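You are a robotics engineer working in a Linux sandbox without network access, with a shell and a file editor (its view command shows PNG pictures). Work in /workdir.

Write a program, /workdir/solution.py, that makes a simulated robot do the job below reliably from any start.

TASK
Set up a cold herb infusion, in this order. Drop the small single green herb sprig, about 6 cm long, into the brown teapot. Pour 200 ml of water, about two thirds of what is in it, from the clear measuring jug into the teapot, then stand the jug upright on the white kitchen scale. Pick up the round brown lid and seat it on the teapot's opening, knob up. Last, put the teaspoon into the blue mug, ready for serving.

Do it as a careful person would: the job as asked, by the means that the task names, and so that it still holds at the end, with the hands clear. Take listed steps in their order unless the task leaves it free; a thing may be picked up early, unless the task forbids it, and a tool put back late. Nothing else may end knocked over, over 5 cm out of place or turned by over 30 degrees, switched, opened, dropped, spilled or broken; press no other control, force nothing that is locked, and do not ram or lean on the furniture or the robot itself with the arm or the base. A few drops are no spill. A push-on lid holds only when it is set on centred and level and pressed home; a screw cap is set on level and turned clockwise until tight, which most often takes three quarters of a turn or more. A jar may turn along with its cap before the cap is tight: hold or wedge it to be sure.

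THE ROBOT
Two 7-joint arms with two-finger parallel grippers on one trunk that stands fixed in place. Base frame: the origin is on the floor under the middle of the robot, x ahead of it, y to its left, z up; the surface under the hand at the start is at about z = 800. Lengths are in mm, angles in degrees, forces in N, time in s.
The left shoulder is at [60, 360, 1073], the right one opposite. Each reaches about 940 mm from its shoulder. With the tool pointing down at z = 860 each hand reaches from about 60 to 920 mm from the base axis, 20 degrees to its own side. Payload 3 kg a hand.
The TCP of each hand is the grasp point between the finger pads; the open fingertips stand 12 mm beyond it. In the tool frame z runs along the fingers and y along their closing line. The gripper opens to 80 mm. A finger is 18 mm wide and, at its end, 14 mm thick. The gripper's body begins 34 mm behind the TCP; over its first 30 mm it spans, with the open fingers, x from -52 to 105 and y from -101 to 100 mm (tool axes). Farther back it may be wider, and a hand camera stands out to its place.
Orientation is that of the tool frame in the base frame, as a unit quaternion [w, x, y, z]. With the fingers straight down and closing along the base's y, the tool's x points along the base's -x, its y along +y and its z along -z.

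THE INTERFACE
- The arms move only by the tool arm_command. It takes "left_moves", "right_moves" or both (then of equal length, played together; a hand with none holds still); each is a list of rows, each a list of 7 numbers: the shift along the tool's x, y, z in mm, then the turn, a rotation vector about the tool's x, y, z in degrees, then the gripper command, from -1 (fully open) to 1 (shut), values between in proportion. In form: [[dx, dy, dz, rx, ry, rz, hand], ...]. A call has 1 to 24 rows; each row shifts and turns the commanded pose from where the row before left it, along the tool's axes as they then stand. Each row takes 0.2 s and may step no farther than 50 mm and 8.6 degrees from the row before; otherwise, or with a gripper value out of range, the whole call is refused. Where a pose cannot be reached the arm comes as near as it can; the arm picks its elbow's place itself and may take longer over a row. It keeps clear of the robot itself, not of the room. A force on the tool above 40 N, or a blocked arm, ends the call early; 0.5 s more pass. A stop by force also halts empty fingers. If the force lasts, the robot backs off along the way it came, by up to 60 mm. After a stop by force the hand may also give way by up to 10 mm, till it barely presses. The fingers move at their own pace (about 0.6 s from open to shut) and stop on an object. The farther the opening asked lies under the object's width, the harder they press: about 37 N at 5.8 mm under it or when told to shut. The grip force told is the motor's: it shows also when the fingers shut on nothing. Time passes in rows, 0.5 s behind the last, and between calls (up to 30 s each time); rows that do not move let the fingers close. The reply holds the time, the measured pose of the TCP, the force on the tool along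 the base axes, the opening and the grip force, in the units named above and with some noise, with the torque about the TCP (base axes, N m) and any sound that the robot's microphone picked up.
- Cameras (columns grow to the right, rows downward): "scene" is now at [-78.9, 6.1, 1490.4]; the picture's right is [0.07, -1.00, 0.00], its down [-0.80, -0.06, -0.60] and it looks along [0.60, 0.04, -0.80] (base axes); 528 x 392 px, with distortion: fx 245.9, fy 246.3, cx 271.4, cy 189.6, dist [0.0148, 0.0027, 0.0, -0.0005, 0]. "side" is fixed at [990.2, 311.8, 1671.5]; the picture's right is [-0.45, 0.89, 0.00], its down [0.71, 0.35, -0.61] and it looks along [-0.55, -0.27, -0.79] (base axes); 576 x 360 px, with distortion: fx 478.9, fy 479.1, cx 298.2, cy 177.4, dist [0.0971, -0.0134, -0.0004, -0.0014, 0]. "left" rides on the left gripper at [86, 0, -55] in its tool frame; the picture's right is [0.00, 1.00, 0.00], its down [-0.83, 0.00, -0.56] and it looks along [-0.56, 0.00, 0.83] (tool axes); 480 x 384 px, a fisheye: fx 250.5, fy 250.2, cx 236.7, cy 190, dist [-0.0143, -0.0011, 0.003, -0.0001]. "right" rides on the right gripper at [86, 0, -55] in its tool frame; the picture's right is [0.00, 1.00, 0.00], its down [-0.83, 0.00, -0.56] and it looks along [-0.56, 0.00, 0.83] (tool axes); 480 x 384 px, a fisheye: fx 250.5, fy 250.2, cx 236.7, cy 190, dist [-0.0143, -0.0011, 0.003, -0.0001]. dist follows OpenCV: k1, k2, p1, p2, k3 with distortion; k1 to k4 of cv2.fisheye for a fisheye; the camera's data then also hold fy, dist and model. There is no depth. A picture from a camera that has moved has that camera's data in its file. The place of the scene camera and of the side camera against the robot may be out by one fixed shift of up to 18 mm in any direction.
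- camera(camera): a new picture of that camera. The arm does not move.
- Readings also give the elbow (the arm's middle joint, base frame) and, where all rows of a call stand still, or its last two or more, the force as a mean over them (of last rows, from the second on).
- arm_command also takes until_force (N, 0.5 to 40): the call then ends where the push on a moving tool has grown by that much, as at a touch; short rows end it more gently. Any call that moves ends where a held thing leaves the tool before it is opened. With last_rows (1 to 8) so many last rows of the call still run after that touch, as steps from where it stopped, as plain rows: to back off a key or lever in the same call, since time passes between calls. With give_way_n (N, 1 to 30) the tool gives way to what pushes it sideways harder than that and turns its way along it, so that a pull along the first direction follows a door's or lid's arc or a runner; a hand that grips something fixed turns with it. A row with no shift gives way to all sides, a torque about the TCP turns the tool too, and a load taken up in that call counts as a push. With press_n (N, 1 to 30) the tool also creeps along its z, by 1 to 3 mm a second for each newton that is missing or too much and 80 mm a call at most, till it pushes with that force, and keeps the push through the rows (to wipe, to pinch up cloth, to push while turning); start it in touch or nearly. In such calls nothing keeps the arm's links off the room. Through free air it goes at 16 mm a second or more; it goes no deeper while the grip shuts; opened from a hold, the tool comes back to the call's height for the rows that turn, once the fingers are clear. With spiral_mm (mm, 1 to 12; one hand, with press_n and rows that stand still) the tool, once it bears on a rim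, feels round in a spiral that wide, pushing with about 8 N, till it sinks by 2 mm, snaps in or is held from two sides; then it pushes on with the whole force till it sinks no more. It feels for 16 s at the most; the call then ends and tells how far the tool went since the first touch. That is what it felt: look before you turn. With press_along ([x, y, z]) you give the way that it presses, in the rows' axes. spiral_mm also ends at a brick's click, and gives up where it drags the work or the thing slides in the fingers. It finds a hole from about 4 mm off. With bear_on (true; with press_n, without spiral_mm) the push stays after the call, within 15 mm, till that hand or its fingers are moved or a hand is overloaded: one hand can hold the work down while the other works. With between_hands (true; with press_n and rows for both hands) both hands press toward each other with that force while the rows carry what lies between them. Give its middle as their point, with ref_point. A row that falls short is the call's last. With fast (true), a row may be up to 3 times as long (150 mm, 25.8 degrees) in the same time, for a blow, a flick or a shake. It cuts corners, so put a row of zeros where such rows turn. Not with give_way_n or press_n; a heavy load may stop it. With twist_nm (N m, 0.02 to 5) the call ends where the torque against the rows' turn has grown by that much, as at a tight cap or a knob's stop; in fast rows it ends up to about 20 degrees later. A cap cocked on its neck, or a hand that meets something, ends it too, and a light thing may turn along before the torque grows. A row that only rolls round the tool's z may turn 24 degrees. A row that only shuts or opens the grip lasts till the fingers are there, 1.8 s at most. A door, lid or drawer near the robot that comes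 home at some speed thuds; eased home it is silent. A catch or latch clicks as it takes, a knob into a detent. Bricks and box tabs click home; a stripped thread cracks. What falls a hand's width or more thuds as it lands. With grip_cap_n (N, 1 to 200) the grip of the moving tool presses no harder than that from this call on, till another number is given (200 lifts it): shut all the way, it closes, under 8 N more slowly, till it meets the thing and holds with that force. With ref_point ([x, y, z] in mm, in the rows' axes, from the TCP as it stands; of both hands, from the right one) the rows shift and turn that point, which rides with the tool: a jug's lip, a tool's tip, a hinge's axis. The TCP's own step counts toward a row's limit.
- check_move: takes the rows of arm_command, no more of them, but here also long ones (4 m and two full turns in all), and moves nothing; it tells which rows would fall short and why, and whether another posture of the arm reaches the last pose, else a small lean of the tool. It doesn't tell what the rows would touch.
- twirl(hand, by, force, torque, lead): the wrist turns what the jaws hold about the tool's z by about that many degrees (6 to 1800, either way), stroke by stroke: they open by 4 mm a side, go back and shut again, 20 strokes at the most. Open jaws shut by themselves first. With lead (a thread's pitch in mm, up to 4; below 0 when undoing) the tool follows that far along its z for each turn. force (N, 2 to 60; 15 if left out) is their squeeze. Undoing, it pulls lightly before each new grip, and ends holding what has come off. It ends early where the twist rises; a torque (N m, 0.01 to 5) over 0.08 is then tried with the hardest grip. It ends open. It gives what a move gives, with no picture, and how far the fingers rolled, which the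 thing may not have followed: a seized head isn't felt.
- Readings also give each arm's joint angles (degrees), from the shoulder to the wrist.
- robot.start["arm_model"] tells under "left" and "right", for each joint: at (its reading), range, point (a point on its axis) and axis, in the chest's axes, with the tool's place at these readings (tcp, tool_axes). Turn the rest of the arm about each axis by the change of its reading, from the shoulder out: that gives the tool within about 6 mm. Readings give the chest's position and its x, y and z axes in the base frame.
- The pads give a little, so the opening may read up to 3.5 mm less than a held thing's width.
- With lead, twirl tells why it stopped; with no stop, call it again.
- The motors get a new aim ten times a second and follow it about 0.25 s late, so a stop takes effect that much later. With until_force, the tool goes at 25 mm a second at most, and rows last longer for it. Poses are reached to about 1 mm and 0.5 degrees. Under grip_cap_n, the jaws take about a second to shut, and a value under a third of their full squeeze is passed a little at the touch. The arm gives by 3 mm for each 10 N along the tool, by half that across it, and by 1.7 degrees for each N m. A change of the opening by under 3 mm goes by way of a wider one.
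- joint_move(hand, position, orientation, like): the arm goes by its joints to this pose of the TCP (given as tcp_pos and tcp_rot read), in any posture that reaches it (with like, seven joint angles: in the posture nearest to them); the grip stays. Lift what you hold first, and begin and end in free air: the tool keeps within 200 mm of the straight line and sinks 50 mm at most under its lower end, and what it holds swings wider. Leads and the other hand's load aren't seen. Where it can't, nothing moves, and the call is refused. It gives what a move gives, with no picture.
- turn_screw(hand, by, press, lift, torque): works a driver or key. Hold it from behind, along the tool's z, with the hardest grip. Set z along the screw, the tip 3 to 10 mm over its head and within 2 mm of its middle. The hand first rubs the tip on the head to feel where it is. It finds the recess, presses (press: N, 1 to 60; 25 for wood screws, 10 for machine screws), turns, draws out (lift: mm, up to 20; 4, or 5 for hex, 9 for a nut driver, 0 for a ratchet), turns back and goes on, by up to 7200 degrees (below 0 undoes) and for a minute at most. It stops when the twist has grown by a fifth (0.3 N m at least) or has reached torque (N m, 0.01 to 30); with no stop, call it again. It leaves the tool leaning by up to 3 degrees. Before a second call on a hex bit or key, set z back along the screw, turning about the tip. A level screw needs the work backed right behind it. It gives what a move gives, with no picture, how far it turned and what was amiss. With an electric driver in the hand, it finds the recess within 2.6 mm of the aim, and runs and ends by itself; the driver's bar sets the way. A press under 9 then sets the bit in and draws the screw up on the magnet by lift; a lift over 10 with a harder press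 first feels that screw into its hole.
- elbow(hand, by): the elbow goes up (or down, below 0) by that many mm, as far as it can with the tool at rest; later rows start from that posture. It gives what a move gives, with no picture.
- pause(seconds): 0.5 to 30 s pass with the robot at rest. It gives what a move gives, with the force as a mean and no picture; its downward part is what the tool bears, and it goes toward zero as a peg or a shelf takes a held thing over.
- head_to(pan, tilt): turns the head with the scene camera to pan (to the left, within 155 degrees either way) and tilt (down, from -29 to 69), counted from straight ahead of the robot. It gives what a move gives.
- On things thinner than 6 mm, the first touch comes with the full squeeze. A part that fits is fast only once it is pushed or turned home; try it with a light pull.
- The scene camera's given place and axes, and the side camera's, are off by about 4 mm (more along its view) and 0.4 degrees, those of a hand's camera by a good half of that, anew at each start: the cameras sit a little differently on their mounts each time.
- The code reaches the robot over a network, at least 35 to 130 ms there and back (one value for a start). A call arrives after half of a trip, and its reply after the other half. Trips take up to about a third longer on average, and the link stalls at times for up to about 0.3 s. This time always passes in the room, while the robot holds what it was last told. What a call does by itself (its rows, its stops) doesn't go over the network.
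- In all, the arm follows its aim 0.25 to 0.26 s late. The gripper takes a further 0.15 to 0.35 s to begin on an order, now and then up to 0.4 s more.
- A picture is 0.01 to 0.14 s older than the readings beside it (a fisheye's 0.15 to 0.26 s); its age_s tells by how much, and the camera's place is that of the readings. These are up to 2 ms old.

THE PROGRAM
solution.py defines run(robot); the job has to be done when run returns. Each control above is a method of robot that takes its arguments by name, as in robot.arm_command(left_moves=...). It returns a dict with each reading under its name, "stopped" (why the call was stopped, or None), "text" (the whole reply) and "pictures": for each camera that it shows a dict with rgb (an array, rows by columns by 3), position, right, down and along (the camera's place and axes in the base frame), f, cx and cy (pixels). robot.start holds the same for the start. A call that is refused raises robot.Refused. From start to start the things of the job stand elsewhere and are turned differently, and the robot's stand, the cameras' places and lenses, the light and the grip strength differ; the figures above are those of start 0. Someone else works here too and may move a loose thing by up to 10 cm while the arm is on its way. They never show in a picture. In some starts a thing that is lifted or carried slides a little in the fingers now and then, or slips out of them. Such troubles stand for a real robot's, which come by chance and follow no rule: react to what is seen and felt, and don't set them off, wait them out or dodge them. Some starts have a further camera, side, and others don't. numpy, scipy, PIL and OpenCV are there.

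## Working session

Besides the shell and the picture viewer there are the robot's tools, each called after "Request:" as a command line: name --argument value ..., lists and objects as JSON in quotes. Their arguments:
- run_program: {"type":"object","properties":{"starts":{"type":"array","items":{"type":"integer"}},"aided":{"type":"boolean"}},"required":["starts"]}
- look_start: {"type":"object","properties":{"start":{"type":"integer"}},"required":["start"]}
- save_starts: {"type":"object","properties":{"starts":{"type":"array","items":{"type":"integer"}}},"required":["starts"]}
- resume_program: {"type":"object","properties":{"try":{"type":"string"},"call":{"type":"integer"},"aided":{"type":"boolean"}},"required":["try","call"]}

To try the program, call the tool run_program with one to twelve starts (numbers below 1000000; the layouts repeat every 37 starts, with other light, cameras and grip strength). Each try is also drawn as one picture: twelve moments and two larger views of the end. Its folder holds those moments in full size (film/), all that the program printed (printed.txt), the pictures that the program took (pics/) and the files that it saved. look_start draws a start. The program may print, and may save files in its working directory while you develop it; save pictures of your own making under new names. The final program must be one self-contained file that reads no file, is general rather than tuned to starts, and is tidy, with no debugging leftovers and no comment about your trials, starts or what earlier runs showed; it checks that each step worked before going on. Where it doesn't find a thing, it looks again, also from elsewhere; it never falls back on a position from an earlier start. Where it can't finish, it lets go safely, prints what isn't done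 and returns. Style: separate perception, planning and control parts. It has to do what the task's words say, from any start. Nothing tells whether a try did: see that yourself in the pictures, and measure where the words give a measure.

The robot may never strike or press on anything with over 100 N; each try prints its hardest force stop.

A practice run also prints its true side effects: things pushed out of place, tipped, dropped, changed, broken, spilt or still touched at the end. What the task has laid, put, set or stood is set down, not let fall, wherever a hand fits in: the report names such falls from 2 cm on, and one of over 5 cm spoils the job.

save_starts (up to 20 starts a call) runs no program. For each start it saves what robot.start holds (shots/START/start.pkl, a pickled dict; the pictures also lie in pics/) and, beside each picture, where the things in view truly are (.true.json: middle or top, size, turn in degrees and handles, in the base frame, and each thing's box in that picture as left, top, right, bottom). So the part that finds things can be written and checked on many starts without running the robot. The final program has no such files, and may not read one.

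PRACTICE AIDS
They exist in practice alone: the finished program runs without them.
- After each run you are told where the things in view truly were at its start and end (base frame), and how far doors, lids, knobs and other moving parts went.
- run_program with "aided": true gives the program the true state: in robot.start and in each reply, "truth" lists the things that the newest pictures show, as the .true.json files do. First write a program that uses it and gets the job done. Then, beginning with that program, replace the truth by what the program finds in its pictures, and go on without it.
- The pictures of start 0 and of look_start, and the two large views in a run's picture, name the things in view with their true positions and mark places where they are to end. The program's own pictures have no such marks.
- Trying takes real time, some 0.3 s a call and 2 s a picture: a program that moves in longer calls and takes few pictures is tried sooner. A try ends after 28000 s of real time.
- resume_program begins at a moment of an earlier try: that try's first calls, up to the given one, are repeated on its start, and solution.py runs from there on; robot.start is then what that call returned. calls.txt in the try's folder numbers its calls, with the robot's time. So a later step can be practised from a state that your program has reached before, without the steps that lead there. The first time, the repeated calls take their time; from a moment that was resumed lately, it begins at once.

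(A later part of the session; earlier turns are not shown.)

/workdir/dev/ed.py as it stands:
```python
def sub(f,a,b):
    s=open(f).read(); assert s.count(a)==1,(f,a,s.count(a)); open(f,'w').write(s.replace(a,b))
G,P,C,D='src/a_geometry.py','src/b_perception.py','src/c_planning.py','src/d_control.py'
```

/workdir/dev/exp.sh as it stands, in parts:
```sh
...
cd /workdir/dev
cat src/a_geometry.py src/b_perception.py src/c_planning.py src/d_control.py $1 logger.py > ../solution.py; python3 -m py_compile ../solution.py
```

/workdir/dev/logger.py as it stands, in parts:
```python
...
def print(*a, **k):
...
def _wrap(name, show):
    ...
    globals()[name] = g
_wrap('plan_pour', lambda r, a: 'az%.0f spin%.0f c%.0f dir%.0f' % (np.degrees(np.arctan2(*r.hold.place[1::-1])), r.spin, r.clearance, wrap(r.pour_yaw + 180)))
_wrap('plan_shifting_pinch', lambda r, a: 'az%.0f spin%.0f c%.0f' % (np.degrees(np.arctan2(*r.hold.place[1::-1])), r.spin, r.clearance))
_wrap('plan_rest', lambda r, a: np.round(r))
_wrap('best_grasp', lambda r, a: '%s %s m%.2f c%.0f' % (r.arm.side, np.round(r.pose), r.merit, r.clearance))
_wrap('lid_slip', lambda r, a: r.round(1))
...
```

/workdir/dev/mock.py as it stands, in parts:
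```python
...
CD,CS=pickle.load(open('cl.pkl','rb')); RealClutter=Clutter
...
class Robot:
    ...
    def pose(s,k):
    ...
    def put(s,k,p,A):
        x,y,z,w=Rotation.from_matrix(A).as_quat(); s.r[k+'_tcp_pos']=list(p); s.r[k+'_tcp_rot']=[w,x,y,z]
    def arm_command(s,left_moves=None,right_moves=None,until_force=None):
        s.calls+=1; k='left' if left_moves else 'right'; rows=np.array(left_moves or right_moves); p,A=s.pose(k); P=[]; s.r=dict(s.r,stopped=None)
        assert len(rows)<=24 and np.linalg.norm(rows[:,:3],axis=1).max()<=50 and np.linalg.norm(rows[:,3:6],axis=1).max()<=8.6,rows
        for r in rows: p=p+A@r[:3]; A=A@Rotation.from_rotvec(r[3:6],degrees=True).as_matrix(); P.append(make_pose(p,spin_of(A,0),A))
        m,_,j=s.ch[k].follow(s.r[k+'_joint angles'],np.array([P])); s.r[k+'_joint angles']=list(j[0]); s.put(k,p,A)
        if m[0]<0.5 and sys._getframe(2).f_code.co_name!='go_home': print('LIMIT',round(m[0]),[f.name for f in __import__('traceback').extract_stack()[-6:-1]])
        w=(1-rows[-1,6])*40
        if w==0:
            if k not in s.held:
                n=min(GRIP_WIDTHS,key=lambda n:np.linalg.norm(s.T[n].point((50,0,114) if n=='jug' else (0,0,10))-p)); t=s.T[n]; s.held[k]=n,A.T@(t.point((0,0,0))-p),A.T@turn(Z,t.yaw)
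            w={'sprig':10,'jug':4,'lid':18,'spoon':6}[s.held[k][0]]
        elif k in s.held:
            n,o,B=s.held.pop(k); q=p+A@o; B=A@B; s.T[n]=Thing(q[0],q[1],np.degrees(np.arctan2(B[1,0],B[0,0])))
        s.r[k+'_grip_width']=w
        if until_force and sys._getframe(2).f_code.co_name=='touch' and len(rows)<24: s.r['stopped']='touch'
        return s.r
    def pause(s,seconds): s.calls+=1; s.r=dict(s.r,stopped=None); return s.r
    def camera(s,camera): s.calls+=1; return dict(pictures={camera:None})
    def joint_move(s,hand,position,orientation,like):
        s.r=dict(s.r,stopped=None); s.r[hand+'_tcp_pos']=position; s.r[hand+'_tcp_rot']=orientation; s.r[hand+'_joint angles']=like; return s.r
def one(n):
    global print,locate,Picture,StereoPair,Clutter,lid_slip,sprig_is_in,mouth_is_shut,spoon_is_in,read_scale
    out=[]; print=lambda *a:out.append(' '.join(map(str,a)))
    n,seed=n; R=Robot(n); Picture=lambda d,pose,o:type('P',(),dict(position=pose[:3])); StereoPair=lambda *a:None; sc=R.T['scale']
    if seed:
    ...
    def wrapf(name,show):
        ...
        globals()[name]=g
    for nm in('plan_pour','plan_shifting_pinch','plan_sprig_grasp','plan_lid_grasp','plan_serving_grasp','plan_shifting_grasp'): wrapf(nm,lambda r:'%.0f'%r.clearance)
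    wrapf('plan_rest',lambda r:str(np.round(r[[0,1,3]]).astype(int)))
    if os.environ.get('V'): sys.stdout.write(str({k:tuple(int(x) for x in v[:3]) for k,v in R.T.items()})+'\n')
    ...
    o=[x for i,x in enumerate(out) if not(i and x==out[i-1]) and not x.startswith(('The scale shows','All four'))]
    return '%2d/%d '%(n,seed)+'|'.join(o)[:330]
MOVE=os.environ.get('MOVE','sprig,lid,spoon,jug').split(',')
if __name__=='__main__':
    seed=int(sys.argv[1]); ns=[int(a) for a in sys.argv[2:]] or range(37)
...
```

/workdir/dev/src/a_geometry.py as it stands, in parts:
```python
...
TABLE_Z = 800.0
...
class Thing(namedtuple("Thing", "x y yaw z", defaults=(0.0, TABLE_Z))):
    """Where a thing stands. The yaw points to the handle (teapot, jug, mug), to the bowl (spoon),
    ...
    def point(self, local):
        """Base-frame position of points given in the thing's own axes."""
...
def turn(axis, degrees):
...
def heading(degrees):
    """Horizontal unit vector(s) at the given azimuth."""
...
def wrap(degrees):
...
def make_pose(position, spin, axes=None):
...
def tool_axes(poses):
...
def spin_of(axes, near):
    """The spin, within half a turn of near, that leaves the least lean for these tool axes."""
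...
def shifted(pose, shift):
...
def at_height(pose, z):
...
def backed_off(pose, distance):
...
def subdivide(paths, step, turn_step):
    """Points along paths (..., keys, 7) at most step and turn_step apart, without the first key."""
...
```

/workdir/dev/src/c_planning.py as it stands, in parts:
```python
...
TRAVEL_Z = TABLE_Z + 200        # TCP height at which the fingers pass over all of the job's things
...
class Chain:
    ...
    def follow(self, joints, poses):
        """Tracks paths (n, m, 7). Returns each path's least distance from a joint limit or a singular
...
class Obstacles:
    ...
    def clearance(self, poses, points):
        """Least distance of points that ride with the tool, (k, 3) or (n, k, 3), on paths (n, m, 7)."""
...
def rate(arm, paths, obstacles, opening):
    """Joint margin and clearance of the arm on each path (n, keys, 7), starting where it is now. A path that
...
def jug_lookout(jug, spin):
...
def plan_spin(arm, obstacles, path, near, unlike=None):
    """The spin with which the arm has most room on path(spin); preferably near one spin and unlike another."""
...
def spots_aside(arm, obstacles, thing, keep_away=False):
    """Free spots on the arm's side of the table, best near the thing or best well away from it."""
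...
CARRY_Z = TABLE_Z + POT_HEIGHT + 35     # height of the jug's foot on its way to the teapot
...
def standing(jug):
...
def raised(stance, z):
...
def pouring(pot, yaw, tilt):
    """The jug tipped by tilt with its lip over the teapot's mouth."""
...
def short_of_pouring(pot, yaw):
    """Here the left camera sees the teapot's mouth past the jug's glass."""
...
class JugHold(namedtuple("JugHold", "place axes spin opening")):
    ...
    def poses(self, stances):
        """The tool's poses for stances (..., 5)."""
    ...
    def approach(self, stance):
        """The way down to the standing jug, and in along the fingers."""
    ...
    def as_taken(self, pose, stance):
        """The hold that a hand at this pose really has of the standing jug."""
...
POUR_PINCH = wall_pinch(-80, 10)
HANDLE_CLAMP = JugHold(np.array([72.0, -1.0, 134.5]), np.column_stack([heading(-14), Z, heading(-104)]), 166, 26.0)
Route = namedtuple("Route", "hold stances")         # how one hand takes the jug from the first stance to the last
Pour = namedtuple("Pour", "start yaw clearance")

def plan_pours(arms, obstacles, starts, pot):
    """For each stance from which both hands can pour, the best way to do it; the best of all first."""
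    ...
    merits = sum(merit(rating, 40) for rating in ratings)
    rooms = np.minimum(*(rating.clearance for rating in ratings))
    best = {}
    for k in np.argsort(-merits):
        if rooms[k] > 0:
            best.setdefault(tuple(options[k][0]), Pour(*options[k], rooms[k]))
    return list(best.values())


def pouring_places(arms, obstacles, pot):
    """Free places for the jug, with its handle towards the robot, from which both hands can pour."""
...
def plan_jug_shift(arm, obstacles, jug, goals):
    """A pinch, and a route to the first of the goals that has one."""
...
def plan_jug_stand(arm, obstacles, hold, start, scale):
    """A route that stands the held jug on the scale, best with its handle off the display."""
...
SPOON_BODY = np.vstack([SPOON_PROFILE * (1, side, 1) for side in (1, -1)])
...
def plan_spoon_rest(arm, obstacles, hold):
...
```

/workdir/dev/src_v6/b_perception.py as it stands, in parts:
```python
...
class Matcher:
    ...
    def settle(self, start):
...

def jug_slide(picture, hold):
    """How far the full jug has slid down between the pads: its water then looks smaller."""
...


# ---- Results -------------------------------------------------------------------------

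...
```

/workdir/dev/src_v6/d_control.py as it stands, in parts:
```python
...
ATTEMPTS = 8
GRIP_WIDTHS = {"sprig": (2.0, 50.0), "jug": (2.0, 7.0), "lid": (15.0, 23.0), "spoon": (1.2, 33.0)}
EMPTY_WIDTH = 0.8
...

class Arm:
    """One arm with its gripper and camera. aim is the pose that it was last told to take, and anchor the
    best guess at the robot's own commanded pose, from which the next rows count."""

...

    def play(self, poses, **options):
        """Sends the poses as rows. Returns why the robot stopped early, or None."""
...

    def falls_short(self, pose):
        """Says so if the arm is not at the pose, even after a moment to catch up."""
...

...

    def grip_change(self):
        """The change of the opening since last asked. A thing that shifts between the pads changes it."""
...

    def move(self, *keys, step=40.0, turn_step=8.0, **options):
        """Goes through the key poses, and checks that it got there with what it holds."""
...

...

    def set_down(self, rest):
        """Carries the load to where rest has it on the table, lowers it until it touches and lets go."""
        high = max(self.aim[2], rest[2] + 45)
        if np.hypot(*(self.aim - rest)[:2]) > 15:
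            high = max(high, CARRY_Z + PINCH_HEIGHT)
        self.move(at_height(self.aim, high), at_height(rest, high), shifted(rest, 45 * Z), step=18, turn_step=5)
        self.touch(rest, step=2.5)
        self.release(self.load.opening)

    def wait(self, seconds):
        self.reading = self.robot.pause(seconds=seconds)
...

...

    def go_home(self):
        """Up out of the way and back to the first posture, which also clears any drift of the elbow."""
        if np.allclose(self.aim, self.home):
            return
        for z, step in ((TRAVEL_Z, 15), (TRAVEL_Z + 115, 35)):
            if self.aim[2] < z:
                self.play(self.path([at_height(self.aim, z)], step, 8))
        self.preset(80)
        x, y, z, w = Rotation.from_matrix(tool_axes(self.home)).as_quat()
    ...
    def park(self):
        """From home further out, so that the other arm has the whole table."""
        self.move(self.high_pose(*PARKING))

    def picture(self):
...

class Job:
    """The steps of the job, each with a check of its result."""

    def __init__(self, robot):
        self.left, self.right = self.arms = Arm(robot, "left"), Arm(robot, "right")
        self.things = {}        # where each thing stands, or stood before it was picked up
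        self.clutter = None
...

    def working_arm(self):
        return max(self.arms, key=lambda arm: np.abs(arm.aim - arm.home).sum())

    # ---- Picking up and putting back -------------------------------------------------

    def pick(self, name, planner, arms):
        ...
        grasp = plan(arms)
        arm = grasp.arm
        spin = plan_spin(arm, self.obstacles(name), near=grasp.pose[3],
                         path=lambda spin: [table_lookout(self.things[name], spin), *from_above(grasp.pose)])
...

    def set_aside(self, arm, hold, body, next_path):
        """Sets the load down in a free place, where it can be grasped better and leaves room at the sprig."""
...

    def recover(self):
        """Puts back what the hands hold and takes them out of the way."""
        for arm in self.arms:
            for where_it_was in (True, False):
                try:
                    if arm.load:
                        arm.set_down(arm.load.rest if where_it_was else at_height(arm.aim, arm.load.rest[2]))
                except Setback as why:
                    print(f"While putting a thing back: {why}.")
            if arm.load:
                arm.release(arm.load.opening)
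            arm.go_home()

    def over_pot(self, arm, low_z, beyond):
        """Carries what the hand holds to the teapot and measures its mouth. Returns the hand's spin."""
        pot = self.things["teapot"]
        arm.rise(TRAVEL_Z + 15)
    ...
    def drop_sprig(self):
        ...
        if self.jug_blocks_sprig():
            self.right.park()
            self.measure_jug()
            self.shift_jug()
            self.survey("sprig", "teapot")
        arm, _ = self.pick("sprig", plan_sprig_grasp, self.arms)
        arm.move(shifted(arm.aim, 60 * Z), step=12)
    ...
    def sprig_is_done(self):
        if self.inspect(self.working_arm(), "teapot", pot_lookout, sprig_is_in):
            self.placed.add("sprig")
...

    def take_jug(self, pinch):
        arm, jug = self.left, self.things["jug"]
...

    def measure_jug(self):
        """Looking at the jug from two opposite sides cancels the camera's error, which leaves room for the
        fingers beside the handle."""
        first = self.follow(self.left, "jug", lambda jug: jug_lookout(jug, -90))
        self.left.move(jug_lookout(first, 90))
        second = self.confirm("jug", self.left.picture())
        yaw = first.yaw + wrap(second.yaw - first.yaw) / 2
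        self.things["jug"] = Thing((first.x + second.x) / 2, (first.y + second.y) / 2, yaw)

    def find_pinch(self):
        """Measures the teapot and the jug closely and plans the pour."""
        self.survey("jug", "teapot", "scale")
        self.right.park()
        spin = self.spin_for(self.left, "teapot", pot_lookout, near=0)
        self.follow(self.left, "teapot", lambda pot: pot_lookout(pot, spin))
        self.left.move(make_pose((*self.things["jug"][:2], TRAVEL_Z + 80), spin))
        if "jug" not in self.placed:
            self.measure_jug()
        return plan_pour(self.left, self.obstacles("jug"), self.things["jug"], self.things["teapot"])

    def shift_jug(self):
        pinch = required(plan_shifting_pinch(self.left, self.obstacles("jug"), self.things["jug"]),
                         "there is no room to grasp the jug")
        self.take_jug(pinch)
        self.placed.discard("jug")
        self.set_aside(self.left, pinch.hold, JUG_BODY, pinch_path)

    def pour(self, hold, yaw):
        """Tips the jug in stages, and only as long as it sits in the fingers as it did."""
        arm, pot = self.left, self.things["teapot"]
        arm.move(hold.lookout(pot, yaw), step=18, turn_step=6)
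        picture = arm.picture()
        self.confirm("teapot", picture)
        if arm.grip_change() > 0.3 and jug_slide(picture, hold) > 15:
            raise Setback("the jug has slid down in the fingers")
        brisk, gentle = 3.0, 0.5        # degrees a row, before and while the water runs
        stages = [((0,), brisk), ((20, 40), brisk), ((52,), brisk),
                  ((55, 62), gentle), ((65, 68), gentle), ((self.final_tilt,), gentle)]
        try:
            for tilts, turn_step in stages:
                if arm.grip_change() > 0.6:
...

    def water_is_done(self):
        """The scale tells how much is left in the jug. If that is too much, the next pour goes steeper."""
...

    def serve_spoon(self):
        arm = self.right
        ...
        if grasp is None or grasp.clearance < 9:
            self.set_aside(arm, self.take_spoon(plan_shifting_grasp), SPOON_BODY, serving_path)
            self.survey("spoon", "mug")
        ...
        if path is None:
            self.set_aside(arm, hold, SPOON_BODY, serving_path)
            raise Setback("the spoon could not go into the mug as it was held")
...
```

```bash
cd /workdir/dev && cat > e8.py <<'EOF'
from ed import *
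s=open(D).read()
def cut(a,b,new):
    global s
    i=s.index(a); j=s.index(b,i); s=s[:i]+new+s[j:]
def rep(a,b):
    global s
    assert s.count(a)==1,(a,s.count(a)); s=s.replace(a,b)
rep('GRIP_WIDTHS = {"sprig": (2.0, 50.0), "jug": (2.0, 7.0), "lid": (15.0, 23.0), "spoon": (1.2, 33.0)}',
    'GRIP_WIDTHS = {"sprig": (2, 50), "jug": (2, 7), "handle": (7, 14), "lid": (15, 23), "spoon": (1.2, 33)}')
rep('''class Arm:
''','''def play(paths, **options):
    """Sends each arm's poses as rows that run together. Returns why the robot stopped early, or None."""
    arms = list(paths)
    paths = [np.vstack([arm.anchor, paths[arm]]) for arm in arms]
    for first in range(0, len(paths[0]) - 1, 24):
        parts = {arm: path[first:first + 25] for arm, path in zip(arms, paths)}
        moves = {arm.side + "_moves": arm.rows(part) for arm, part in parts.items()}
        reading = arms[0].robot.arm_command(**moves, **options)
        stopped = reading["stopped"]
        for arm, part in parts.items():
            arm.reading, arm.aim = reading, part[len(part) // 2]
            stopped = stopped or arm.falls_short(part[-1])
        if stopped:
            for arm in arms:
                arm.aim = arm.anchor = arm.measured()
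            return stopped
    for arm, path in zip(arms, paths):
        arm.aim = arm.anchor = path[-1]
    return None


class Arm:
''')
cut('    def play(self, poses','    def falls_short','''    def rows(self, path):
        axes = tool_axes(path)
        back = axes[:-1].swapaxes(1, 2)
        shifts = (back @ np.diff(path[:, :3], axis=0)[..., None])[..., 0]
        turns = Rotation.from_matrix(back @ axes[1:]).as_rotvec(degrees=True)
        grip = np.clip(1 - self.asked_opening / 40, -1, 1)
        return np.column_stack([shifts, turns, np.full(len(shifts), grip)]).tolist()

    def play(self, poses, **options):
        stopped = play({self: poses}, **options)
        self.anchor = (self.aim + self.measured()) / 2
        return stopped

''')
cut('    def grip_change','    def move(self','')
cut('    def set_down','    def wait','''    def set_down(self, rest):
        """Carries the load to where rest has it on the table, lowers it until it touches and lets go."""
        if np.hypot(*(self.aim - rest)[:2]) > 15:
            high = max(self.aim[2], rest[2] + (0 if self.load.name in ("jug", "handle") else TRAVEL_Z - TABLE_Z))
            self.move(at_height(self.aim, high), at_height(rest, high), step=18, turn_step=5)
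        self.move(at_height(rest, np.clip(self.aim[2], rest[2], rest[2] + 45)), step=18, turn_step=5)
        self.touch(rest, step=2.5)
        self.release(self.load.opening)

''')
rep('''    def go_home(self):
        """Up out of the way and back to the first posture, which also clears any drift of the elbow."""
        if np.allclose(self.aim, self.home):
            return
        for z, step in ((TRAVEL_Z, 15), (TRAVEL_Z + 115, 35)):
            if self.aim[2] < z:
                self.play(self.path([at_height(self.aim, z)], step, 8))
''','''    def withdraw(self):
        """Up out of the way. Fingers that lie level may be in the jug's handle, so they first back out."""
        if tool_axes(self.aim)[2, 2] > -0.5:
            self.play(self.path([backed_off(self.aim, 55)], 8, 8))
        for z, step in ((TRAVEL_Z, 15), (TRAVEL_Z + 115, 35)):
            if self.aim[2] < z:
                self.play(self.path([at_height(self.aim, z)], step, 8))
        if tool_axes(self.aim)[2, 2] > -0.5:
            self.play(self.path([self.home], 40, 8))

    def go_home(self):
        """Back to the first posture, which also clears any drift of the elbow."""
        if np.allclose(self.aim, self.home):
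            return
        self.withdraw()
''')
rep('''        """From home further out, so that the other arm has the whole table."""
        self.move(self.high_pose(*PARKING))
''','''        """Further out than home, so that the other arm has the whole table."""
        parking = self.high_pose(*PARKING)
        if not np.allclose(self.aim, parking):
            self.go_home()
            self.move(parking)
''')
rep('''class Job:
''','''class BothHands:
    """The two hands that have taken hold of the standing jug. They move as one."""

    def __init__(self, left, right, stance):
        self.holds = {left: POUR_PINCH.as_taken(left.measured(), stance),
                      right: HANDLE_CLAMP.as_taken(right.measured(), stance)}
        self.trail = [stance]       # the stances passed so far

    def play(self, stances, step, turn_step, **options):
        path = subdivide(np.array(stances), step, turn_step)
        paths = {arm: hold.poses(path) for arm, hold in self.holds.items()}
        stopped = play(paths, **options)
        if not stopped:
            return path[-1], None
        misses = sum(np.linalg.norm(poses[:, :3] - arm.aim[:3], axis=1) for arm, poses in paths.items())
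        return path[np.argmin(misses)], stopped

    def check_grips(self):
        """A grip that has changed gets a moment to settle."""
        for arm in self.holds:
            if abs(arm.opening - arm.load.width) > 2:
                arm.wait(2)
            if abs(arm.opening - arm.load.width) > 2:
                raise Setback(f"the grip on the {arm.load.name} has changed")

    def move(self, stance, step=15.0, turn_step=3.0):
        reached, stopped = self.play([self.trail[-1], stance], step, turn_step)
        self.trail.append(reached)
        if stopped:
            raise Setback(f"the arms stopped with the jug ({stopped})")
        self.check_grips()

    def put_back(self):
        """Back along the way that the jug came."""
        start = self.trail[0]
        above = raised(start, min(start[2] + 15, self.trail[-1][2]))
        stopped = self.play([*self.trail[:0:-1], above], 15, 3)[1]
        if stopped:
            raise Setback(f"the arms stopped on the way back ({stopped})")
        self.play([above, start], 2, 1, until_force=12)


class Job:
''')
rep('''        self.things = {}  ''','''        self.arm = self.left    # the one at work
        self.things = {}  ''')
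cut('    def working_arm','    # ---- Picking','''    def use(self, arm):
        self.arm = arm
        (self.right if arm is self.left else self.left).park()
        return arm

''')
rep('        arm = grasp.arm\n','        arm = self.use(grasp.arm)\n')
s=s.replace('self.working_arm()','self.arm')
cut('    def set_aside','    def over_pot','''    def recover(self):
        """Puts back what the hands hold and takes them out of the way."""
        if self.left.load and self.right.load:      # the jug needs only one of them for that
            self.right.release(self.right.load.opening)
        for arm in sorted((self.right, self.left), key=lambda arm: arm.load is not None):
            for where_it_was in (True, False):
                try:
                    if arm.load:
                        arm.set_down(arm.load.rest if where_it_was else at_height(arm.aim, arm.load.rest[2]))
                except Setback as why:
                    print(f"While putting a thing back: {why}.")
            if arm.load:
                arm.release(arm.load.opening)
            arm.go_home()

''')
rep('''            self.right.park()
            self.measure_jug()
            self.shift_jug()
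''','''            self.measure_jug()
            jug, spots = self.things["jug"], spots_aside(self.left, self.obstacles("jug"), self.things["sprig"], True)
            self.shift_jug([standing(jug._replace(x=x, y=y)) for x, y, _ in spots])
''')
cut('    def take_jug','    def water_is_done','''    def measure_jug(self):
        """Looking at the jug from two opposite sides cancels the camera's error."""
        arm, jug = self.use(self.left), self.things["jug"]
        spin = plan_spin(arm, self.obstacles(), near=-90, path=lambda spin: [
            jug_lookout(jug, spin + further) for further in (0, 60, 120, 180)])
        required(spin, "there is no room to look at the jug")
        first = self.follow(arm, "jug", lambda jug: jug_lookout(jug, spin))
        arm.move(jug_lookout(first, spin + 180))
        second = self.confirm("jug", arm.picture())
        yaw = first.yaw + wrap(second.yaw - first.yaw) / 2
        self.things["jug"] = Thing((first.x + second.x) / 2, (first.y + second.y) / 2, yaw)

    def pinch_jug(self, hold, stance):
        arm = self.left
        high, before, grasp = hold.approach(stance)
        arm.preset(hold.opening)
        arm.move(high, before)
        if "jug" not in self.placed:
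            self.confirm("jug", arm.picture())
        arm.move(grasp, step=4, until_force=4)
        arm.grasp("jug")

    def carry_jug(self, route):
        """Takes the pinched jug along the route, up to the point over its end."""
        self.left.move(*route.hold.poses(route.stances[1:-1]), step=12, turn_step=5)

    def let_go_of_jug(self, route):
        """Lowers the jug onto what is under it, and draws the fingers out."""
        arm, end = self.left, route.stances[-1]
        rest = route.hold.poses(end)
        arm.move(at_height(rest, min(arm.aim[2], rest[2] + 35)), step=12)
        if not arm.touch(shifted(rest, -6 * Z), step=2):
            raise Setback("the jug met nothing to stand on")
        arm.release(route.hold.opening)
        self.things["jug"] = Thing(*end[[0, 1, 3, 2]])
        arm.move(backed_off(arm.aim, 55), step=15)
        arm.rise(TRAVEL_Z + 40)

    def shift_jug(self, goals):
        route = required(plan_jug_shift(self.left, self.obstacles("jug", "scale" * ("jug" in self.placed)), self.things["jug"], goals),
                         "there is no room to shift the jug")
        self.pinch_jug(route.hold, route.stances[0])
        self.carry_jug(route)
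        self.let_go_of_jug(route)
        self.placed.discard("jug")

    def plan_pour(self):
        """How both hands can pour from where the jug stands, if there is good room for it."""
        if "jug" in self.placed:
            return None
        jug = self.things["jug"]
        start = standing(jug._replace(yaw=wrap(jug.yaw + 180) - 180))
        pours = plan_pours(self.arms, self.obstacles("jug"), [start], self.things["teapot"])
        return pours[0] if pours else None

    def clamp_handle(self, stance):
        """The gap in the handle is narrow. If the fingers touch its side, they try again a little aside."""
        arm = self.right
        high, before, grasp = HANDLE_CLAMP.approach(stance)
        arm.preset(HANDLE_CLAMP.opening)
        arm.move(high, shifted(before, 50 * Z))
        arm.lower(before)
        for aside in (0, 2, -2, 4, -4):
            shift = aside * heading(stance[3])
            arm.move(shifted(backed_off(grasp, 35), shift), step=8)
            if not arm.touch(shifted(grasp, shift), force=3.5):
                return arm.grasp("handle")
            arm.move(backed_off(arm.aim, 15), step=8)
        raise Setback("the fingers do not pass through the jug's handle")

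    def pour(self, pour):
        """Lifts the jug with both hands, tips it in stages and puts it back."""
        hands, pot = BothHands(self.left, self.right, pour.start), self.things["teapot"]
        try:
            hands.move(raised(pour.start, CARRY_Z), step=12)
            hands.move(short_of_pouring(pot, pour.yaw))
            self.confirm("teapot", self.left.picture())
            for tilt in (0, 20, 40, 52):
                hands.move(pouring(pot, pour.yaw, tilt))
            for tilt in (62, 68, self.final_tilt):      # gently while the water runs
                hands.move(pouring(pot, pour.yaw, tilt), turn_step=0.5)
            self.left.wait(4)
            self.poured = True
        finally:
            hands.put_back()
        self.right.release(HANDLE_CLAMP.opening)
        self.right.park()

    def stand_jug(self, start):
        arm, scale = self.left, self.things["scale"]
        route = required(plan_jug_stand(arm, self.obstacles("scale"), POUR_PINCH, start, scale),
                         "there is no way to the scale")
        self.carry_jug(route)
        self.confirm("scale", arm.picture())
        self.let_go_of_jug(route)
        self.placed |= {"jug", "scale"}

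    def pour_water(self):
        self.survey("jug", "teapot", "scale")
        arm = self.use(self.left)
        for name, lookout in (("scale", table_lookout), ("teapot", pot_lookout)):
            if name not in self.placed:
                spin = self.spin_for(arm, name, lookout, near=0)
                self.follow(arm, name, lambda thing: lookout(thing, spin))
        arm.rise(TRAVEL_Z + 80)
        if "jug" not in self.placed:
            self.measure_jug()
        pour = self.plan_pour()
        if pour is None or pour.clearance < 12:
            self.shift_jug(pouring_places(self.arms, self.obstacles("jug"), self.things["teapot"]))
            self.measure_jug()
            pour = required(self.plan_pour(), "there is no way to pour from where the jug stands")
        self.pinch_jug(POUR_PINCH, pour.start)
        if not self.poured:
            self.clamp_handle(pour.start)
            self.pour(pour)
        self.stand_jug(pour.start)

''')
rep('''    def serve_spoon(self):''','''    def set_spoon_aside(self, hold):
        """Sets the spoon down in a free place, where it can be grasped better."""
        rest = plan_spoon_rest(self.right, self.obstacles(), hold)
        self.right.set_down(required(rest, "there is no free place for the spoon"))

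    def serve_spoon(self):''')
rep('self.set_aside(arm, self.take_spoon(plan_shifting_grasp), SPOON_BODY, serving_path)','self.set_spoon_aside(self.take_spoon(plan_shifting_grasp))')
rep('self.set_aside(arm, hold, SPOON_BODY, serving_path)','self.set_spoon_aside(hold)')
open(D,'w').write(s)
s=open(P).read()
cut('def jug_slide','# ---- Results','')
open(P,'w').write(s)
s=open('logger.py').read()
cut("_wrap('plan_pour'","_wrap('best_grasp'","""_wrap('plan_pours', lambda r, a: [(np.round(p.start[[0,1,3]]).astype(int).tolist(), int(p.yaw), round(p.clearance)) for p in r[:1]])
_wrap('best_route', lambda r, a: 'az%.0f spin%.0f lift%.0f %s' % (np.degrees(np.arctan2(*r.hold.place[1::-1])), r.hold.spin, r.stances[1,2]-800, np.round(r.stances[[0,4,-1]][:,[0,1,3]]).astype(int).tolist()))
_wrap('plan_spoon_rest', lambda r, a: np.round(r))
""")
open('logger.py','w').write(s)
s=open('mock.py').read()
cut("    def arm_command","    def pause","""    def arm_command(s,left_moves=None,right_moves=None,until_force=None):
        s.calls+=1; s.r=dict(s.r,stopped=None)
        for k,rows in (('left',left_moves),('right',right_moves)):
            if not rows: continue
            rows=np.array(rows); p,A=s.pose(k); P=[]
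            assert len(rows)<=24 and np.linalg.norm(rows[:,:3],axis=1).max()<=50 and np.linalg.norm(rows[:,3:6],axis=1).max()<=8.6,rows
            for r in rows: p=p+A@r[:3]; A=A@Rotation.from_rotvec(r[3:6],degrees=True).as_matrix(); P.append(make_pose(p,spin_of(A,0),A))
            m,_,j=s.ch[k].follow(s.r[k+'_joint angles'],np.array([P])); s.r[k+'_joint angles']=list(j[0]); s.put(k,p,A)
            st=[f.name for f in __import__('traceback').extract_stack()[-7:-1]]
            if m[0]<0.5 and ('withdraw' not in st or A[2,2]>-.5): print('LIMIT',k,round(m[0]),st)
            if left_moves and right_moves: s.minm=min(s.minm,m[0])
            w=(1-rows[-1,6])*40
            if w==0 and k=='right' and 'left' in s.held: w=10
            elif w==0:
                if k not in s.held:
                    n=min(('sprig','jug','lid','spoon'),key=lambda n:np.linalg.norm(s.T[n].point((0,0,114) if n=='jug' else (0,0,10))-p)); t=s.T[n]; s.held[k]=n,A.T@(t.point((0,0,0))-p),A.T@turn(Z,t.yaw)
                w={'sprig':10,'jug':4,'lid':18,'spoon':6}[s.held[k][0]]
            elif k in s.held:
                n,o,B=s.held.pop(k); q=p+A@o; B=A@B; s.T[n]=Thing(q[0],q[1],np.degrees(np.arctan2(B[1,0],B[0,0])))
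            s.r[k+'_grip_width']=w
        if until_force and 'touch' in st and 'clamp_handle' not in st and len(rows)<24: s.r['stopped']='touch'
        return s.r
""")
rep("for nm in('plan_pour','plan_shifting_pinch','plan_sprig_grasp','plan_lid_grasp','plan_serving_grasp','plan_shifting_grasp'): wrapf(nm,lambda r:'%.0f'%r.clearance)",
"""for nm in('plan_sprig_grasp','plan_lid_grasp','plan_serving_grasp','plan_shifting_grasp'): wrapf(nm,lambda r:'%.0f'%r.clearance)
    wrapf('plan_pours',lambda r:'%d:'%len(r)+','.join('%.0f'%x for x in (*(r[0].start[:2]-R.T['teapot'][:2]),r[0].start[3],r[0].yaw,r[0].clearance)) if r else '-')
    wrapf('best_route',lambda r:'l%.0f t%.0f'%(r.stances[1,2]-800,r.stances[-1,3]-r.stances[0,3]))""")
rep("wrapf('plan_rest'","wrapf('plan_spoon_rest'")
rep("return '%2d/%d '%(n,seed)","return '%2d/%d m%.0f '%(n,seed,R.minm)")
open('mock.py','w').write(s)
EOF
python3 e8.py && time python3 mock.py 0 0 1 9 12 5 8
```

```text
 0/0 m99 spri 30|pour -|pour 19:-160,185,-190,-138,24|rout l12 t83|Stopping: object of type 'NoneType' has no len(). Not done: 200 ml of water into the teapot and the jug onto the scale; the lid onto the teapot; the teaspoon into the mug.|While putting a thing back: the left arm stopped (it falls short of its pose).|                     
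 1/0 m99 spri 22|pour -|pour 19:-70,185,-190,-126,25|rout l12 t-10|Stopping: object of type 'NoneType' has no len(). Not done: 200 ml of water into the teapot and the jug onto the scale; the lid onto the teapot; the teaspoon into the mug.|While putting a thing back: the left arm stopped (it falls short of its pose).|                     
 9/0 m2 spri 15|pour 1:-128,229,-187,-138,25|rout l30 t60|Stopping: object of type 'NoneType' has no len(). Not done: 200 ml of water into the teapot and the jug onto the scale; the lid onto the teapot; the teaspoon into the mug.|While putting a thing back: the left arm stopped (it falls short of its pose).|                             
12/0 m99 spri 15|Stopping: object of type 'NoneType' has no len(). Not done: the sprig into the teapot; 200 ml of water into the teapot and the jug onto the scale; the lid onto the teapot; the teaspoon into the mug.
 5/0 m99 spri 30|pour -|pour 20:-160,155,-190,-126,25|rout l12 t72|Stopping: object of type 'NoneType' has no len(). Not done: 200 ml of water into the teapot and the jug onto the scale; the lid onto the teapot; the teaspoon into the mug.|While putting a thing back: the left arm stopped (it falls short of its pose).|                     
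 8/0 m99 spri 27|Stopping: object of type 'NoneType' has no len(). Not done: the sprig into the teapot; 200 ml of water into the teapot and the jug onto the scale; the lid onto the teapot; the teaspoon into the mug.
real	0m23.582s
user	0m41.689s
sys	0m0.873s
```

```bash
cd /workdir/dev && sed -i "s/    out=\[\]; print=lambda \*a:out.append(' '.join(map(str,a)))/    out=[]; print=lambda *a:out.append(' '.join(map(str,a))+(__import__('traceback').format_exc()[-400:] if os.environ.get('TB') and 'Stopping' in str(a[0]) else ''))/; s/\[:330\]/[:int(os.environ.get('W',330))]/" mock.py && TB=1 W=900 python3 mock.py 0 9
```

```text
 9/0 m2 spri 15|pour 1:-128,229,-187,-138,25|rout l30 t60|Stopping: object of type 'NoneType' has no len(). Not done: 200 ml of water into the teapot and the jug onto the scale; the lid onto the teapot; the teaspoon into the mug.File "<string>", line 128, in touch
  File "<string>", line 95, in play
  File "<string>", line 41, in play
  File "/workdir/dev/mock.py", line 41, in arm_command
    if until_force and 'touch' in st and 'clamp_handle' not in st and len(rows)<24: s.r['stopped']='touch'
                                                                      ~~~^^^^^^
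TypeError: object of type 'NoneType' has no len()
|While putting a thing back: the left arm stopped (it falls short of its pose).|                                        ~~~^^^^^^
TypeError: object of type 'NoneType' has no len()
```

```bash
cd /workdir/dev && python3 - <<'EOF'
from ed import *
sub('mock.py',"and len(rows)<24: s.r['stopped']","and len(left_moves or right_moves)<24: s.r['stopped']")
sub('mock.py',"r[0].yaw,r[0].clearance)","r[0].yaw,r[0].margin,r[0].clearance)")
sub(C,'"start yaw clearance"','"start yaw margin clearance"')
sub(C,'''    rooms = np.minimum(*(rating.clearance for rating in ratings))
''','''    margins, rooms = np.minimum(*ratings)
''')
sub(C,'Pour(*options[k], rooms[k])','Pour(*options[k], margins[k], rooms[k])')
sub(D,'if pour is None or pour.clearance < 12:','if pour is None or pour.margin < 10 or pour.clearance < 12:')
sub('logger.py','int(p.yaw), round(p.clearance)','int(p.yaw), round(p.margin), round(p.clearance)')
EOF
time TB=1 python3 mock.py 0 | sed 's/ *$//'
```

```text
 0/0 m2 spri 30|pour -|pour 19:-160,185,-190,-138,3,24|rout l12 t83|pour 1:-160,185,-190,-138,3,24|rout l30 t60|lid_ 25|serv 18
 1/0 m9 spri 22|pour -|pour 19:-70,185,-190,-126,9,25|rout l12 t-10|pour 1:-70,185,-190,-138,9,25|rout l30 t60|lid_ 54|serv 48
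 2/0 m19 spri 19|pour -|pour 21:-130,185,-175,-138,20,25|rout l12 t-78|pour 1:-130,185,-175,-138,19,25|rout l30 t40|lid_ 60|serv 12
 3/0 m99 spri 30|LIMIT left -4 ['guarded', 'pour_water', 'rise', 'move', 'play', 'play']|Setback: there is no room to look at the jug.|LIMIT left -4 ['guarded', 'pour_water', 'rise', 'move', 'play', 'play']|Setback: there is no room to look at the jug.|LIMIT left -4 ['guarded', 'pour_water', 'rise', 'move', 'play', 'play']|Setback: there
 4/0 m2 spri 41|pour -|pour 22:-160,185,-190,-138,2,25|rout l12 t103|pour 1:-160,185,-190,-138,2,25|rout l30 t60|lid_ 36|serv 62
 5/0 m3 spri 30|pour -|pour 20:-160,155,-190,-126,3,25|rout l12 t72|pour 1:-160,155,-190,-138,3,25|rout l30 t60|lid_ 22|serv 10
 6/0 m19 spri 24|pour -|pour 17:-130,155,-175,-126,19,8|rout l12 t-85|pour 1:-130,155,-175,-138,19,8|rout l30 t40|lid_ 58|serv 16
 7/0 m99 spri 27|LIMIT left -4 ['guarded', 'pour_water', 'rise', 'move', 'play', 'play']|Setback: there is no room to look at the jug.|LIMIT left -4 ['guarded', 'pour_water', 'rise', 'move', 'play', 'play']|Setback: there is no room to look at the jug.|LIMIT left -4 ['guarded', 'pour_water', 'rise', 'move', 'play', 'play']|Setback: there
 8/0 m7 spri 27|pour -|pour 21:-190,155,-190,-126,7,25|rout l12 t171|pour 1:-190,155,-190,-126,7,25|rout l30 t60|lid_ 26|serv 25
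 9/0 m16 spri 15|pour 1:-128,229,-187,-138,2,25|pour 20:-130,185,-175,-126,16,25|rout l12 t12|pour 1:-130,185,-175,-138,16,25|rout l30 t40|lid_ 30|serv 22
10/0 m27 spri 31|pour -|pour 16:-70,185,-175,-126,27,9|rout l12 t-2|pour 1:-70,185,-175,-138,27,9|rout l30 t40|lid_ 59|serv 62
11/0 m20 spri 26|pour 1:-18,232,-190,-156,8,16|pour 12:-70,215,-175,-150,21,12|rout l12 t15|pour 1:-70,215,-175,-150,20,12|rout l30 t40|lid_ 71|serv 72
12/0 m99 spri 15|LIMIT left -4 ['guarded', 'pour_water', 'rise', 'move', 'play', 'play']|Setback: there is no room to look at the jug.|LIMIT left -4 ['guarded', 'pour_water', 'rise', 'move', 'play', 'play']|Setback: there is no room to look at the jug.|LIMIT left -4 ['guarded', 'pour_water', 'rise', 'move', 'play', 'play']|Setback: there
13/0 m19 spri 21|pour -|pour 21:-130,185,-175,-126,19,25|rout l12 t-85|pour 1:-130,185,-175,-138,19,25|rout l30 t60|lid_ 59|serv 62
14/0 m19 spri 45|pour -|pour 21:-130,185,-175,-126,20,25|rout l12 t5|pour 1:-130,185,-175,-138,19,25|rout l30 t40|lid_ 59|serv 7|shif 23|spoo [ 460 -141  150]|serv 44
15/0 m11 spri 24|pour 1:-37,178,-193,-138,11,25|rout l30 t60|lid_ 28|serv 2|shif 13|spoo [ 589 -350   15]|serv 47
16/0 m3 spri 5|pour -|pour 22:-160,185,-190,-138,3,25|rout l12 t90|pour 1:-160,185,-190,-138,3,25|rout l30 t60|lid_ 29|serv 10
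17/0 m15 spri 69|pour -|pour 18:-130,185,-175,-126,15,25|rout l12 t-146|pour 1:-130,185,-175,-138,15,25|rout l30 t40|lid_ 32|serv None|shif 17|spoo [ 574 -367  120]|serv 15
18/0 m20 spri 23|pour -|pour 21:-130,155,-175,-126,20,25|rout l12 t-85|pour 1:-130,155,-175,-138,20,25|rout l30 t60|lid_ 58|serv 45
19/0 m14 spri 31|pour -|pour 19:-190,185,-175,-126,14,17|rout l12 t-97|pour 1:-190,185,-175,-138,14,17|rout l30 t40|lid_ 24|serv 2|shif 16|spoo [ 649 -308   60]|serv 16
20/0 m13 spri 51|pour 1:-10,193,-192,-138,13,13|rout l30 t60|lid_ 34|serv 43
21/0 m12 spri 22|pour -|pour 20:-70,215,-175,-150,15,25|rout l12 t178|pour 1:-70,215,-175,-150,13,25|rout l30 t40|lid_ 59|serv 22
22/0 m9 spri 46|pour -|pour 21:-70,185,-190,-126,9,22|rout l12 t-168|pour 1:-70,185,-190,-138,9,22|rout l30 t60|lid_ 33|serv 35
23/0 m8 spri 26|pour -|pour 19:-70,185,-190,-138,8,12|rout l12 t-116|pour 1:-70,185,-190,-138,8,12|rout l30 t60|lid_ 56|serv 21
24/0 m19 spri 58|pour -|pour 21:-130,185,-175,-126,19,25|rout l12 t-210|pour 1:-130,185,-175,-138,19,25|rout l30 t40|lid_ 55|serv 2|shif 12|spoo [ 475 -143   90]|serv 59
25/0 m9 spri 10|pour -|pour 19:-70,185,-190,-138,9,14|rout l12 t-100|pour 1:-70,185,-190,-138,9,14|rout l30 t60|lid_ 44|serv 12
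26/0 m19 spri 40|pour -|pour 19:-130,185,-175,-126,19,25|rout l12 t-160|pour 1:-130,185,-175,-138,19,25|rout l30 t40|lid_ 58|serv 3|shif 43|spoo [ 518 -287   60]|serv 20
27/0 m26 spri 41|pour -|pour 12:-70,185,-175,-126,21,8|rout l12 t-166|pour 1:-70,185,-175,-138,22,8|rout l30 t40|lid_ 52|serv 6|shif 19|spoo [ 641 -150  180]|serv 24
28/0 m19 spri 9|pour -|pour 19:-130,185,-175,-126,18,25|rout l12 t-88|pour 1:-130,185,-175,-138,19,25|rout l30 t40|lid_ 57|serv None|shif 14|spoo [ 505 -113  165]|serv 39
29/0 m18 spri 28|pour -|pour 14:-70,185,-175,-126,20,8|rout l12 t168|pour 1:-70,185,-175,-138,18,8|rout l30 t40|lid_ 34|serv 12
30/0 m25 spri 40|pour -|pour 15:-100,155,-175,-138,25,12|rout l32 t-107|pour 1:-100,155,-175,-138,25,12|rout l30 t40|lid_ 65|serv 59
31/0 m99 spri 20|LIMIT left -4 ['guarded', 'pour_water', 'rise', 'move', 'play', 'play']|Setback: there is no room to look at the jug.|LIMIT left -4 ['guarded', 'pour_water', 'rise', 'move', 'play', 'play']|Setback: there is no room to look at the jug.|LIMIT left -4 ['guarded', 'pour_water', 'rise', 'move', 'play', 'play']|Setback: there
32/0 m15 spri 36|pour 1:-34,160,-190,-138,15,15|rout l30 t60|lid_ 35|serv None|shif 18|spoo [ 647 -275   15]|serv 43
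33/0 m9 spri 51|pour -|pour 13:-190,185,-175,-126,9,22|rout l12 t-88|pour 1:-190,185,-175,-138,9,22|rout l30 t40|lid_ 19|serv 52
34/0 m99 spri 26|LIMIT left -5 ['guarded', 'pour_water', 'rise', 'move', 'play', 'play']|Setback: there is no room to look at the jug.|LIMIT left -5 ['guarded', 'pour_water', 'rise', 'move', 'play', 'play']|Setback: there is no room to look at the jug.|LIMIT left -5 ['guarded', 'pour_water', 'rise', 'move', 'play', 'play']|Setback: there
35/0 m99 spri 32|LIMIT left -4 ['guarded', 'pour_water', 'rise', 'move', 'play', 'play']|Setback: there is no room to look at the jug.|LIMIT left -4 ['guarded', 'pour_water', 'rise', 'move', 'play', 'play']|Setback: there is no room to look at the jug.|LIMIT left -4 ['guarded', 'pour_water', 'rise', 'move', 'play', 'play']|Setback: there
36/0 m8 spri 30|pour -|pour 14:-190,185,-175,-138,7,17|rout l12 t110|pour 1:-190,185,-175,-138,8,17|rout l30 t40|lid_ 24|serv None|shif 38|spoo [ 425 -291   90]|serv 39
real	4m38.971s
user	8m50.921s
sys	0m3.720s
```

```bash
cd /workdir/dev && cat > x4.py <<'EOF'
import sys
src=open('mock.py').read(); exec(src[:src.index('def one(')])
def setup(n):
    R=Robot(n); sc=R.T['scale']; c=RealClutter.__new__(RealClutter); c.__dict__.update(CD); o=np.array([sc.x-CS[0],sc.y-CS[1]]); c.AREA=tuple(np.array(RealClutter.AREA)+np.repeat(o,2)); c.table_edge+=o[0]
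    J=Job(R); J.things={k:v for k,v in R.T.items() if k!='sprig'}; J.clutter=c; J.left.go_home(); J.right.park(); return R,J
if __name__=='__main__':
  for n in map(int,sys.argv[1:]):
    R,J=setup(n); pot=R.T['teapot']; ob=J.obstacles('jug'); print(n,pot[:2],'lid',np.array(R.T['lid'][:2])-pot[:2],'edge',round(J.clutter.table_edge-pot.x))
    for dx,dy in ((-190,185),(-160,185),(-160,245),(-130,185),(-130,245),(-100,215)):
        line=''
        for yaw in(-190,-180,-170,-160,-150):
            s=np.array([pot.x+dx,pot.y+dy,800,yaw,0.]); o=[]
            for arm,h in zip(J.arms,(POUR_PINCH,HANDLE_CLAMP)):
                r=rate(arm,[h.approach(s)+[h.poses(raised(s,CARRY_Z))]],ob,h.opening); o.append('%2.0f/%2.0f'%(r.margin[0],np.clip(r.clearance[0],-9,99)))
            line+=' |%d L%s R%s'%(yaw,*o)
        print((dx,dy),line)
EOF
python3 x4.py 0 9 27
```

```text
0 (np.float64(649.5), np.float64(-50.0)) lid [-206.5   15. ] edge -274
(-190, 185)  |-190 L16/89 R-1/-9 |-180 L15/89 R14/23 |-170 L14/90 R18/ 8 |-160 L14/93 R23/ 4 |-150 L13/99 R29/ 8
(-160, 185)  |-190 L19/89 R 2/24 |-180 L18/91 R18/ 8 |-170 L17/91 R22/-2 |-160 L16/92 R27/ 8 |-150 L15/96 R33/ 1
(-160, 245)  |-190 L17/81 R-2/-9 |-180 L16/81 R14/30 |-170 L15/81 R23/12 |-160 L14/81 R28/13 |-150 L14/81 R34/ 2
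(-130, 185)  |-190 L23/89 R 6/ 8 |-180 L21/89 R21/-6 |-170 L20/90 R25/ 8 |-160 L19/94 R31/ 8 |-150 L18/98 R37/-9
(-130, 245)  |-190 L21/72 R 2/-9 |-180 L19/76 R17/22 |-170 L18/81 R27/17 |-160 L17/81 R32/ 8 |-150 L16/81 R37/ 1
(-100, 215)  |-190 L26/64 R 7/11 |-180 L24/63 R22/ 8 |-170 L22/71 R30/ 8 |-160 L21/81 R35/-6 |-150 L20/84 R41/-3
9 (np.float64(599.5), np.float64(-50.0)) lid [-186.5  -77. ] edge -274
(-190, 185)  |-190 L13/89 R-8/-9 |-180 L12/89 R 8/61 |-170 L11/90 R12/57 |-160 L10/93 R17/39 |-150 L 9/99 R23/33
(-160, 185)  |-190 L14/89 R-4/-9 |-180 L14/91 R12/61 |-170 L13/91 R15/45 |-160 L12/92 R20/36 |-150 L12/96 R26/17
(-160, 245)  |-190 L13/81 R-8/-9 |-180 L12/81 R 9/61 |-170 L12/81 R18/61 |-160 L11/81 R22/31 |-150 L10/81 R28/ 2
(-130, 185)  |-190 L17/89 R-0/-9 |-180 L16/89 R15/56 |-170 L15/90 R19/41 |-160 L14/94 R24/19 |-150 L14/98 R30/-9
(-130, 245)  |-190 L15/72 R-4/-9 |-180 L14/76 R12/61 |-170 L13/81 R21/44 |-160 L13/81 R26/13 |-150 L12/81 R31/ 1
(-100, 215)  |-190 L19/64 R 1/-9 |-180 L17/63 R17/47 |-170 L16/71 R24/17 |-160 L15/81 R29/-6 |-150 L15/84 R34/-3
27 (np.float64(699.5), np.float64(50.0)) lid [-208.5   88. ] edge -274
(-190, 185)  |-190 L18/89 R-2/-9 |-180 L17/89 R13/12 |-170 L16/90 R26/ 8 |-160 L15/93 R31/ 7 |-150 L14/99 R36/-7
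(-160, 185)  |-190 L22/89 R 1/-9 |-180 L21/91 R16/ 8 |-170 L19/91 R30/-1 |-160 L18/92 R34/ 6 |-150 L17/96 R39/10
(-160, 245)  |-190 L21/81 R-2/-9 |-180 L20/81 R13/ 8 |-170 L18/81 R28/ 8 |-160 L17/81 R35/ 8 |-150 L16/81 R39/-4
(-130, 185)  |-190 L27/89 R 4/-3 |-180 L25/89 R19/-3 |-170 L23/90 R33/-6 |-160 L21/94 R38/-1 |-150 L20/98 R41/-9
(-130, 245)  |-190 L21/72 R 1/-9 |-180 L24/76 R17/-1 |-170 L22/81 R31/ 8 |-160 L21/81 R38/-2 |-150 L19/81 R41/ 1
(-100, 215)  |-190 L24/64 R 5/ 8 |-180 L29/63 R20/ 8 |-170 L27/71 R35/-5 |-160 L25/81 R40/-6 |-150 L23/84 R43/-3
```

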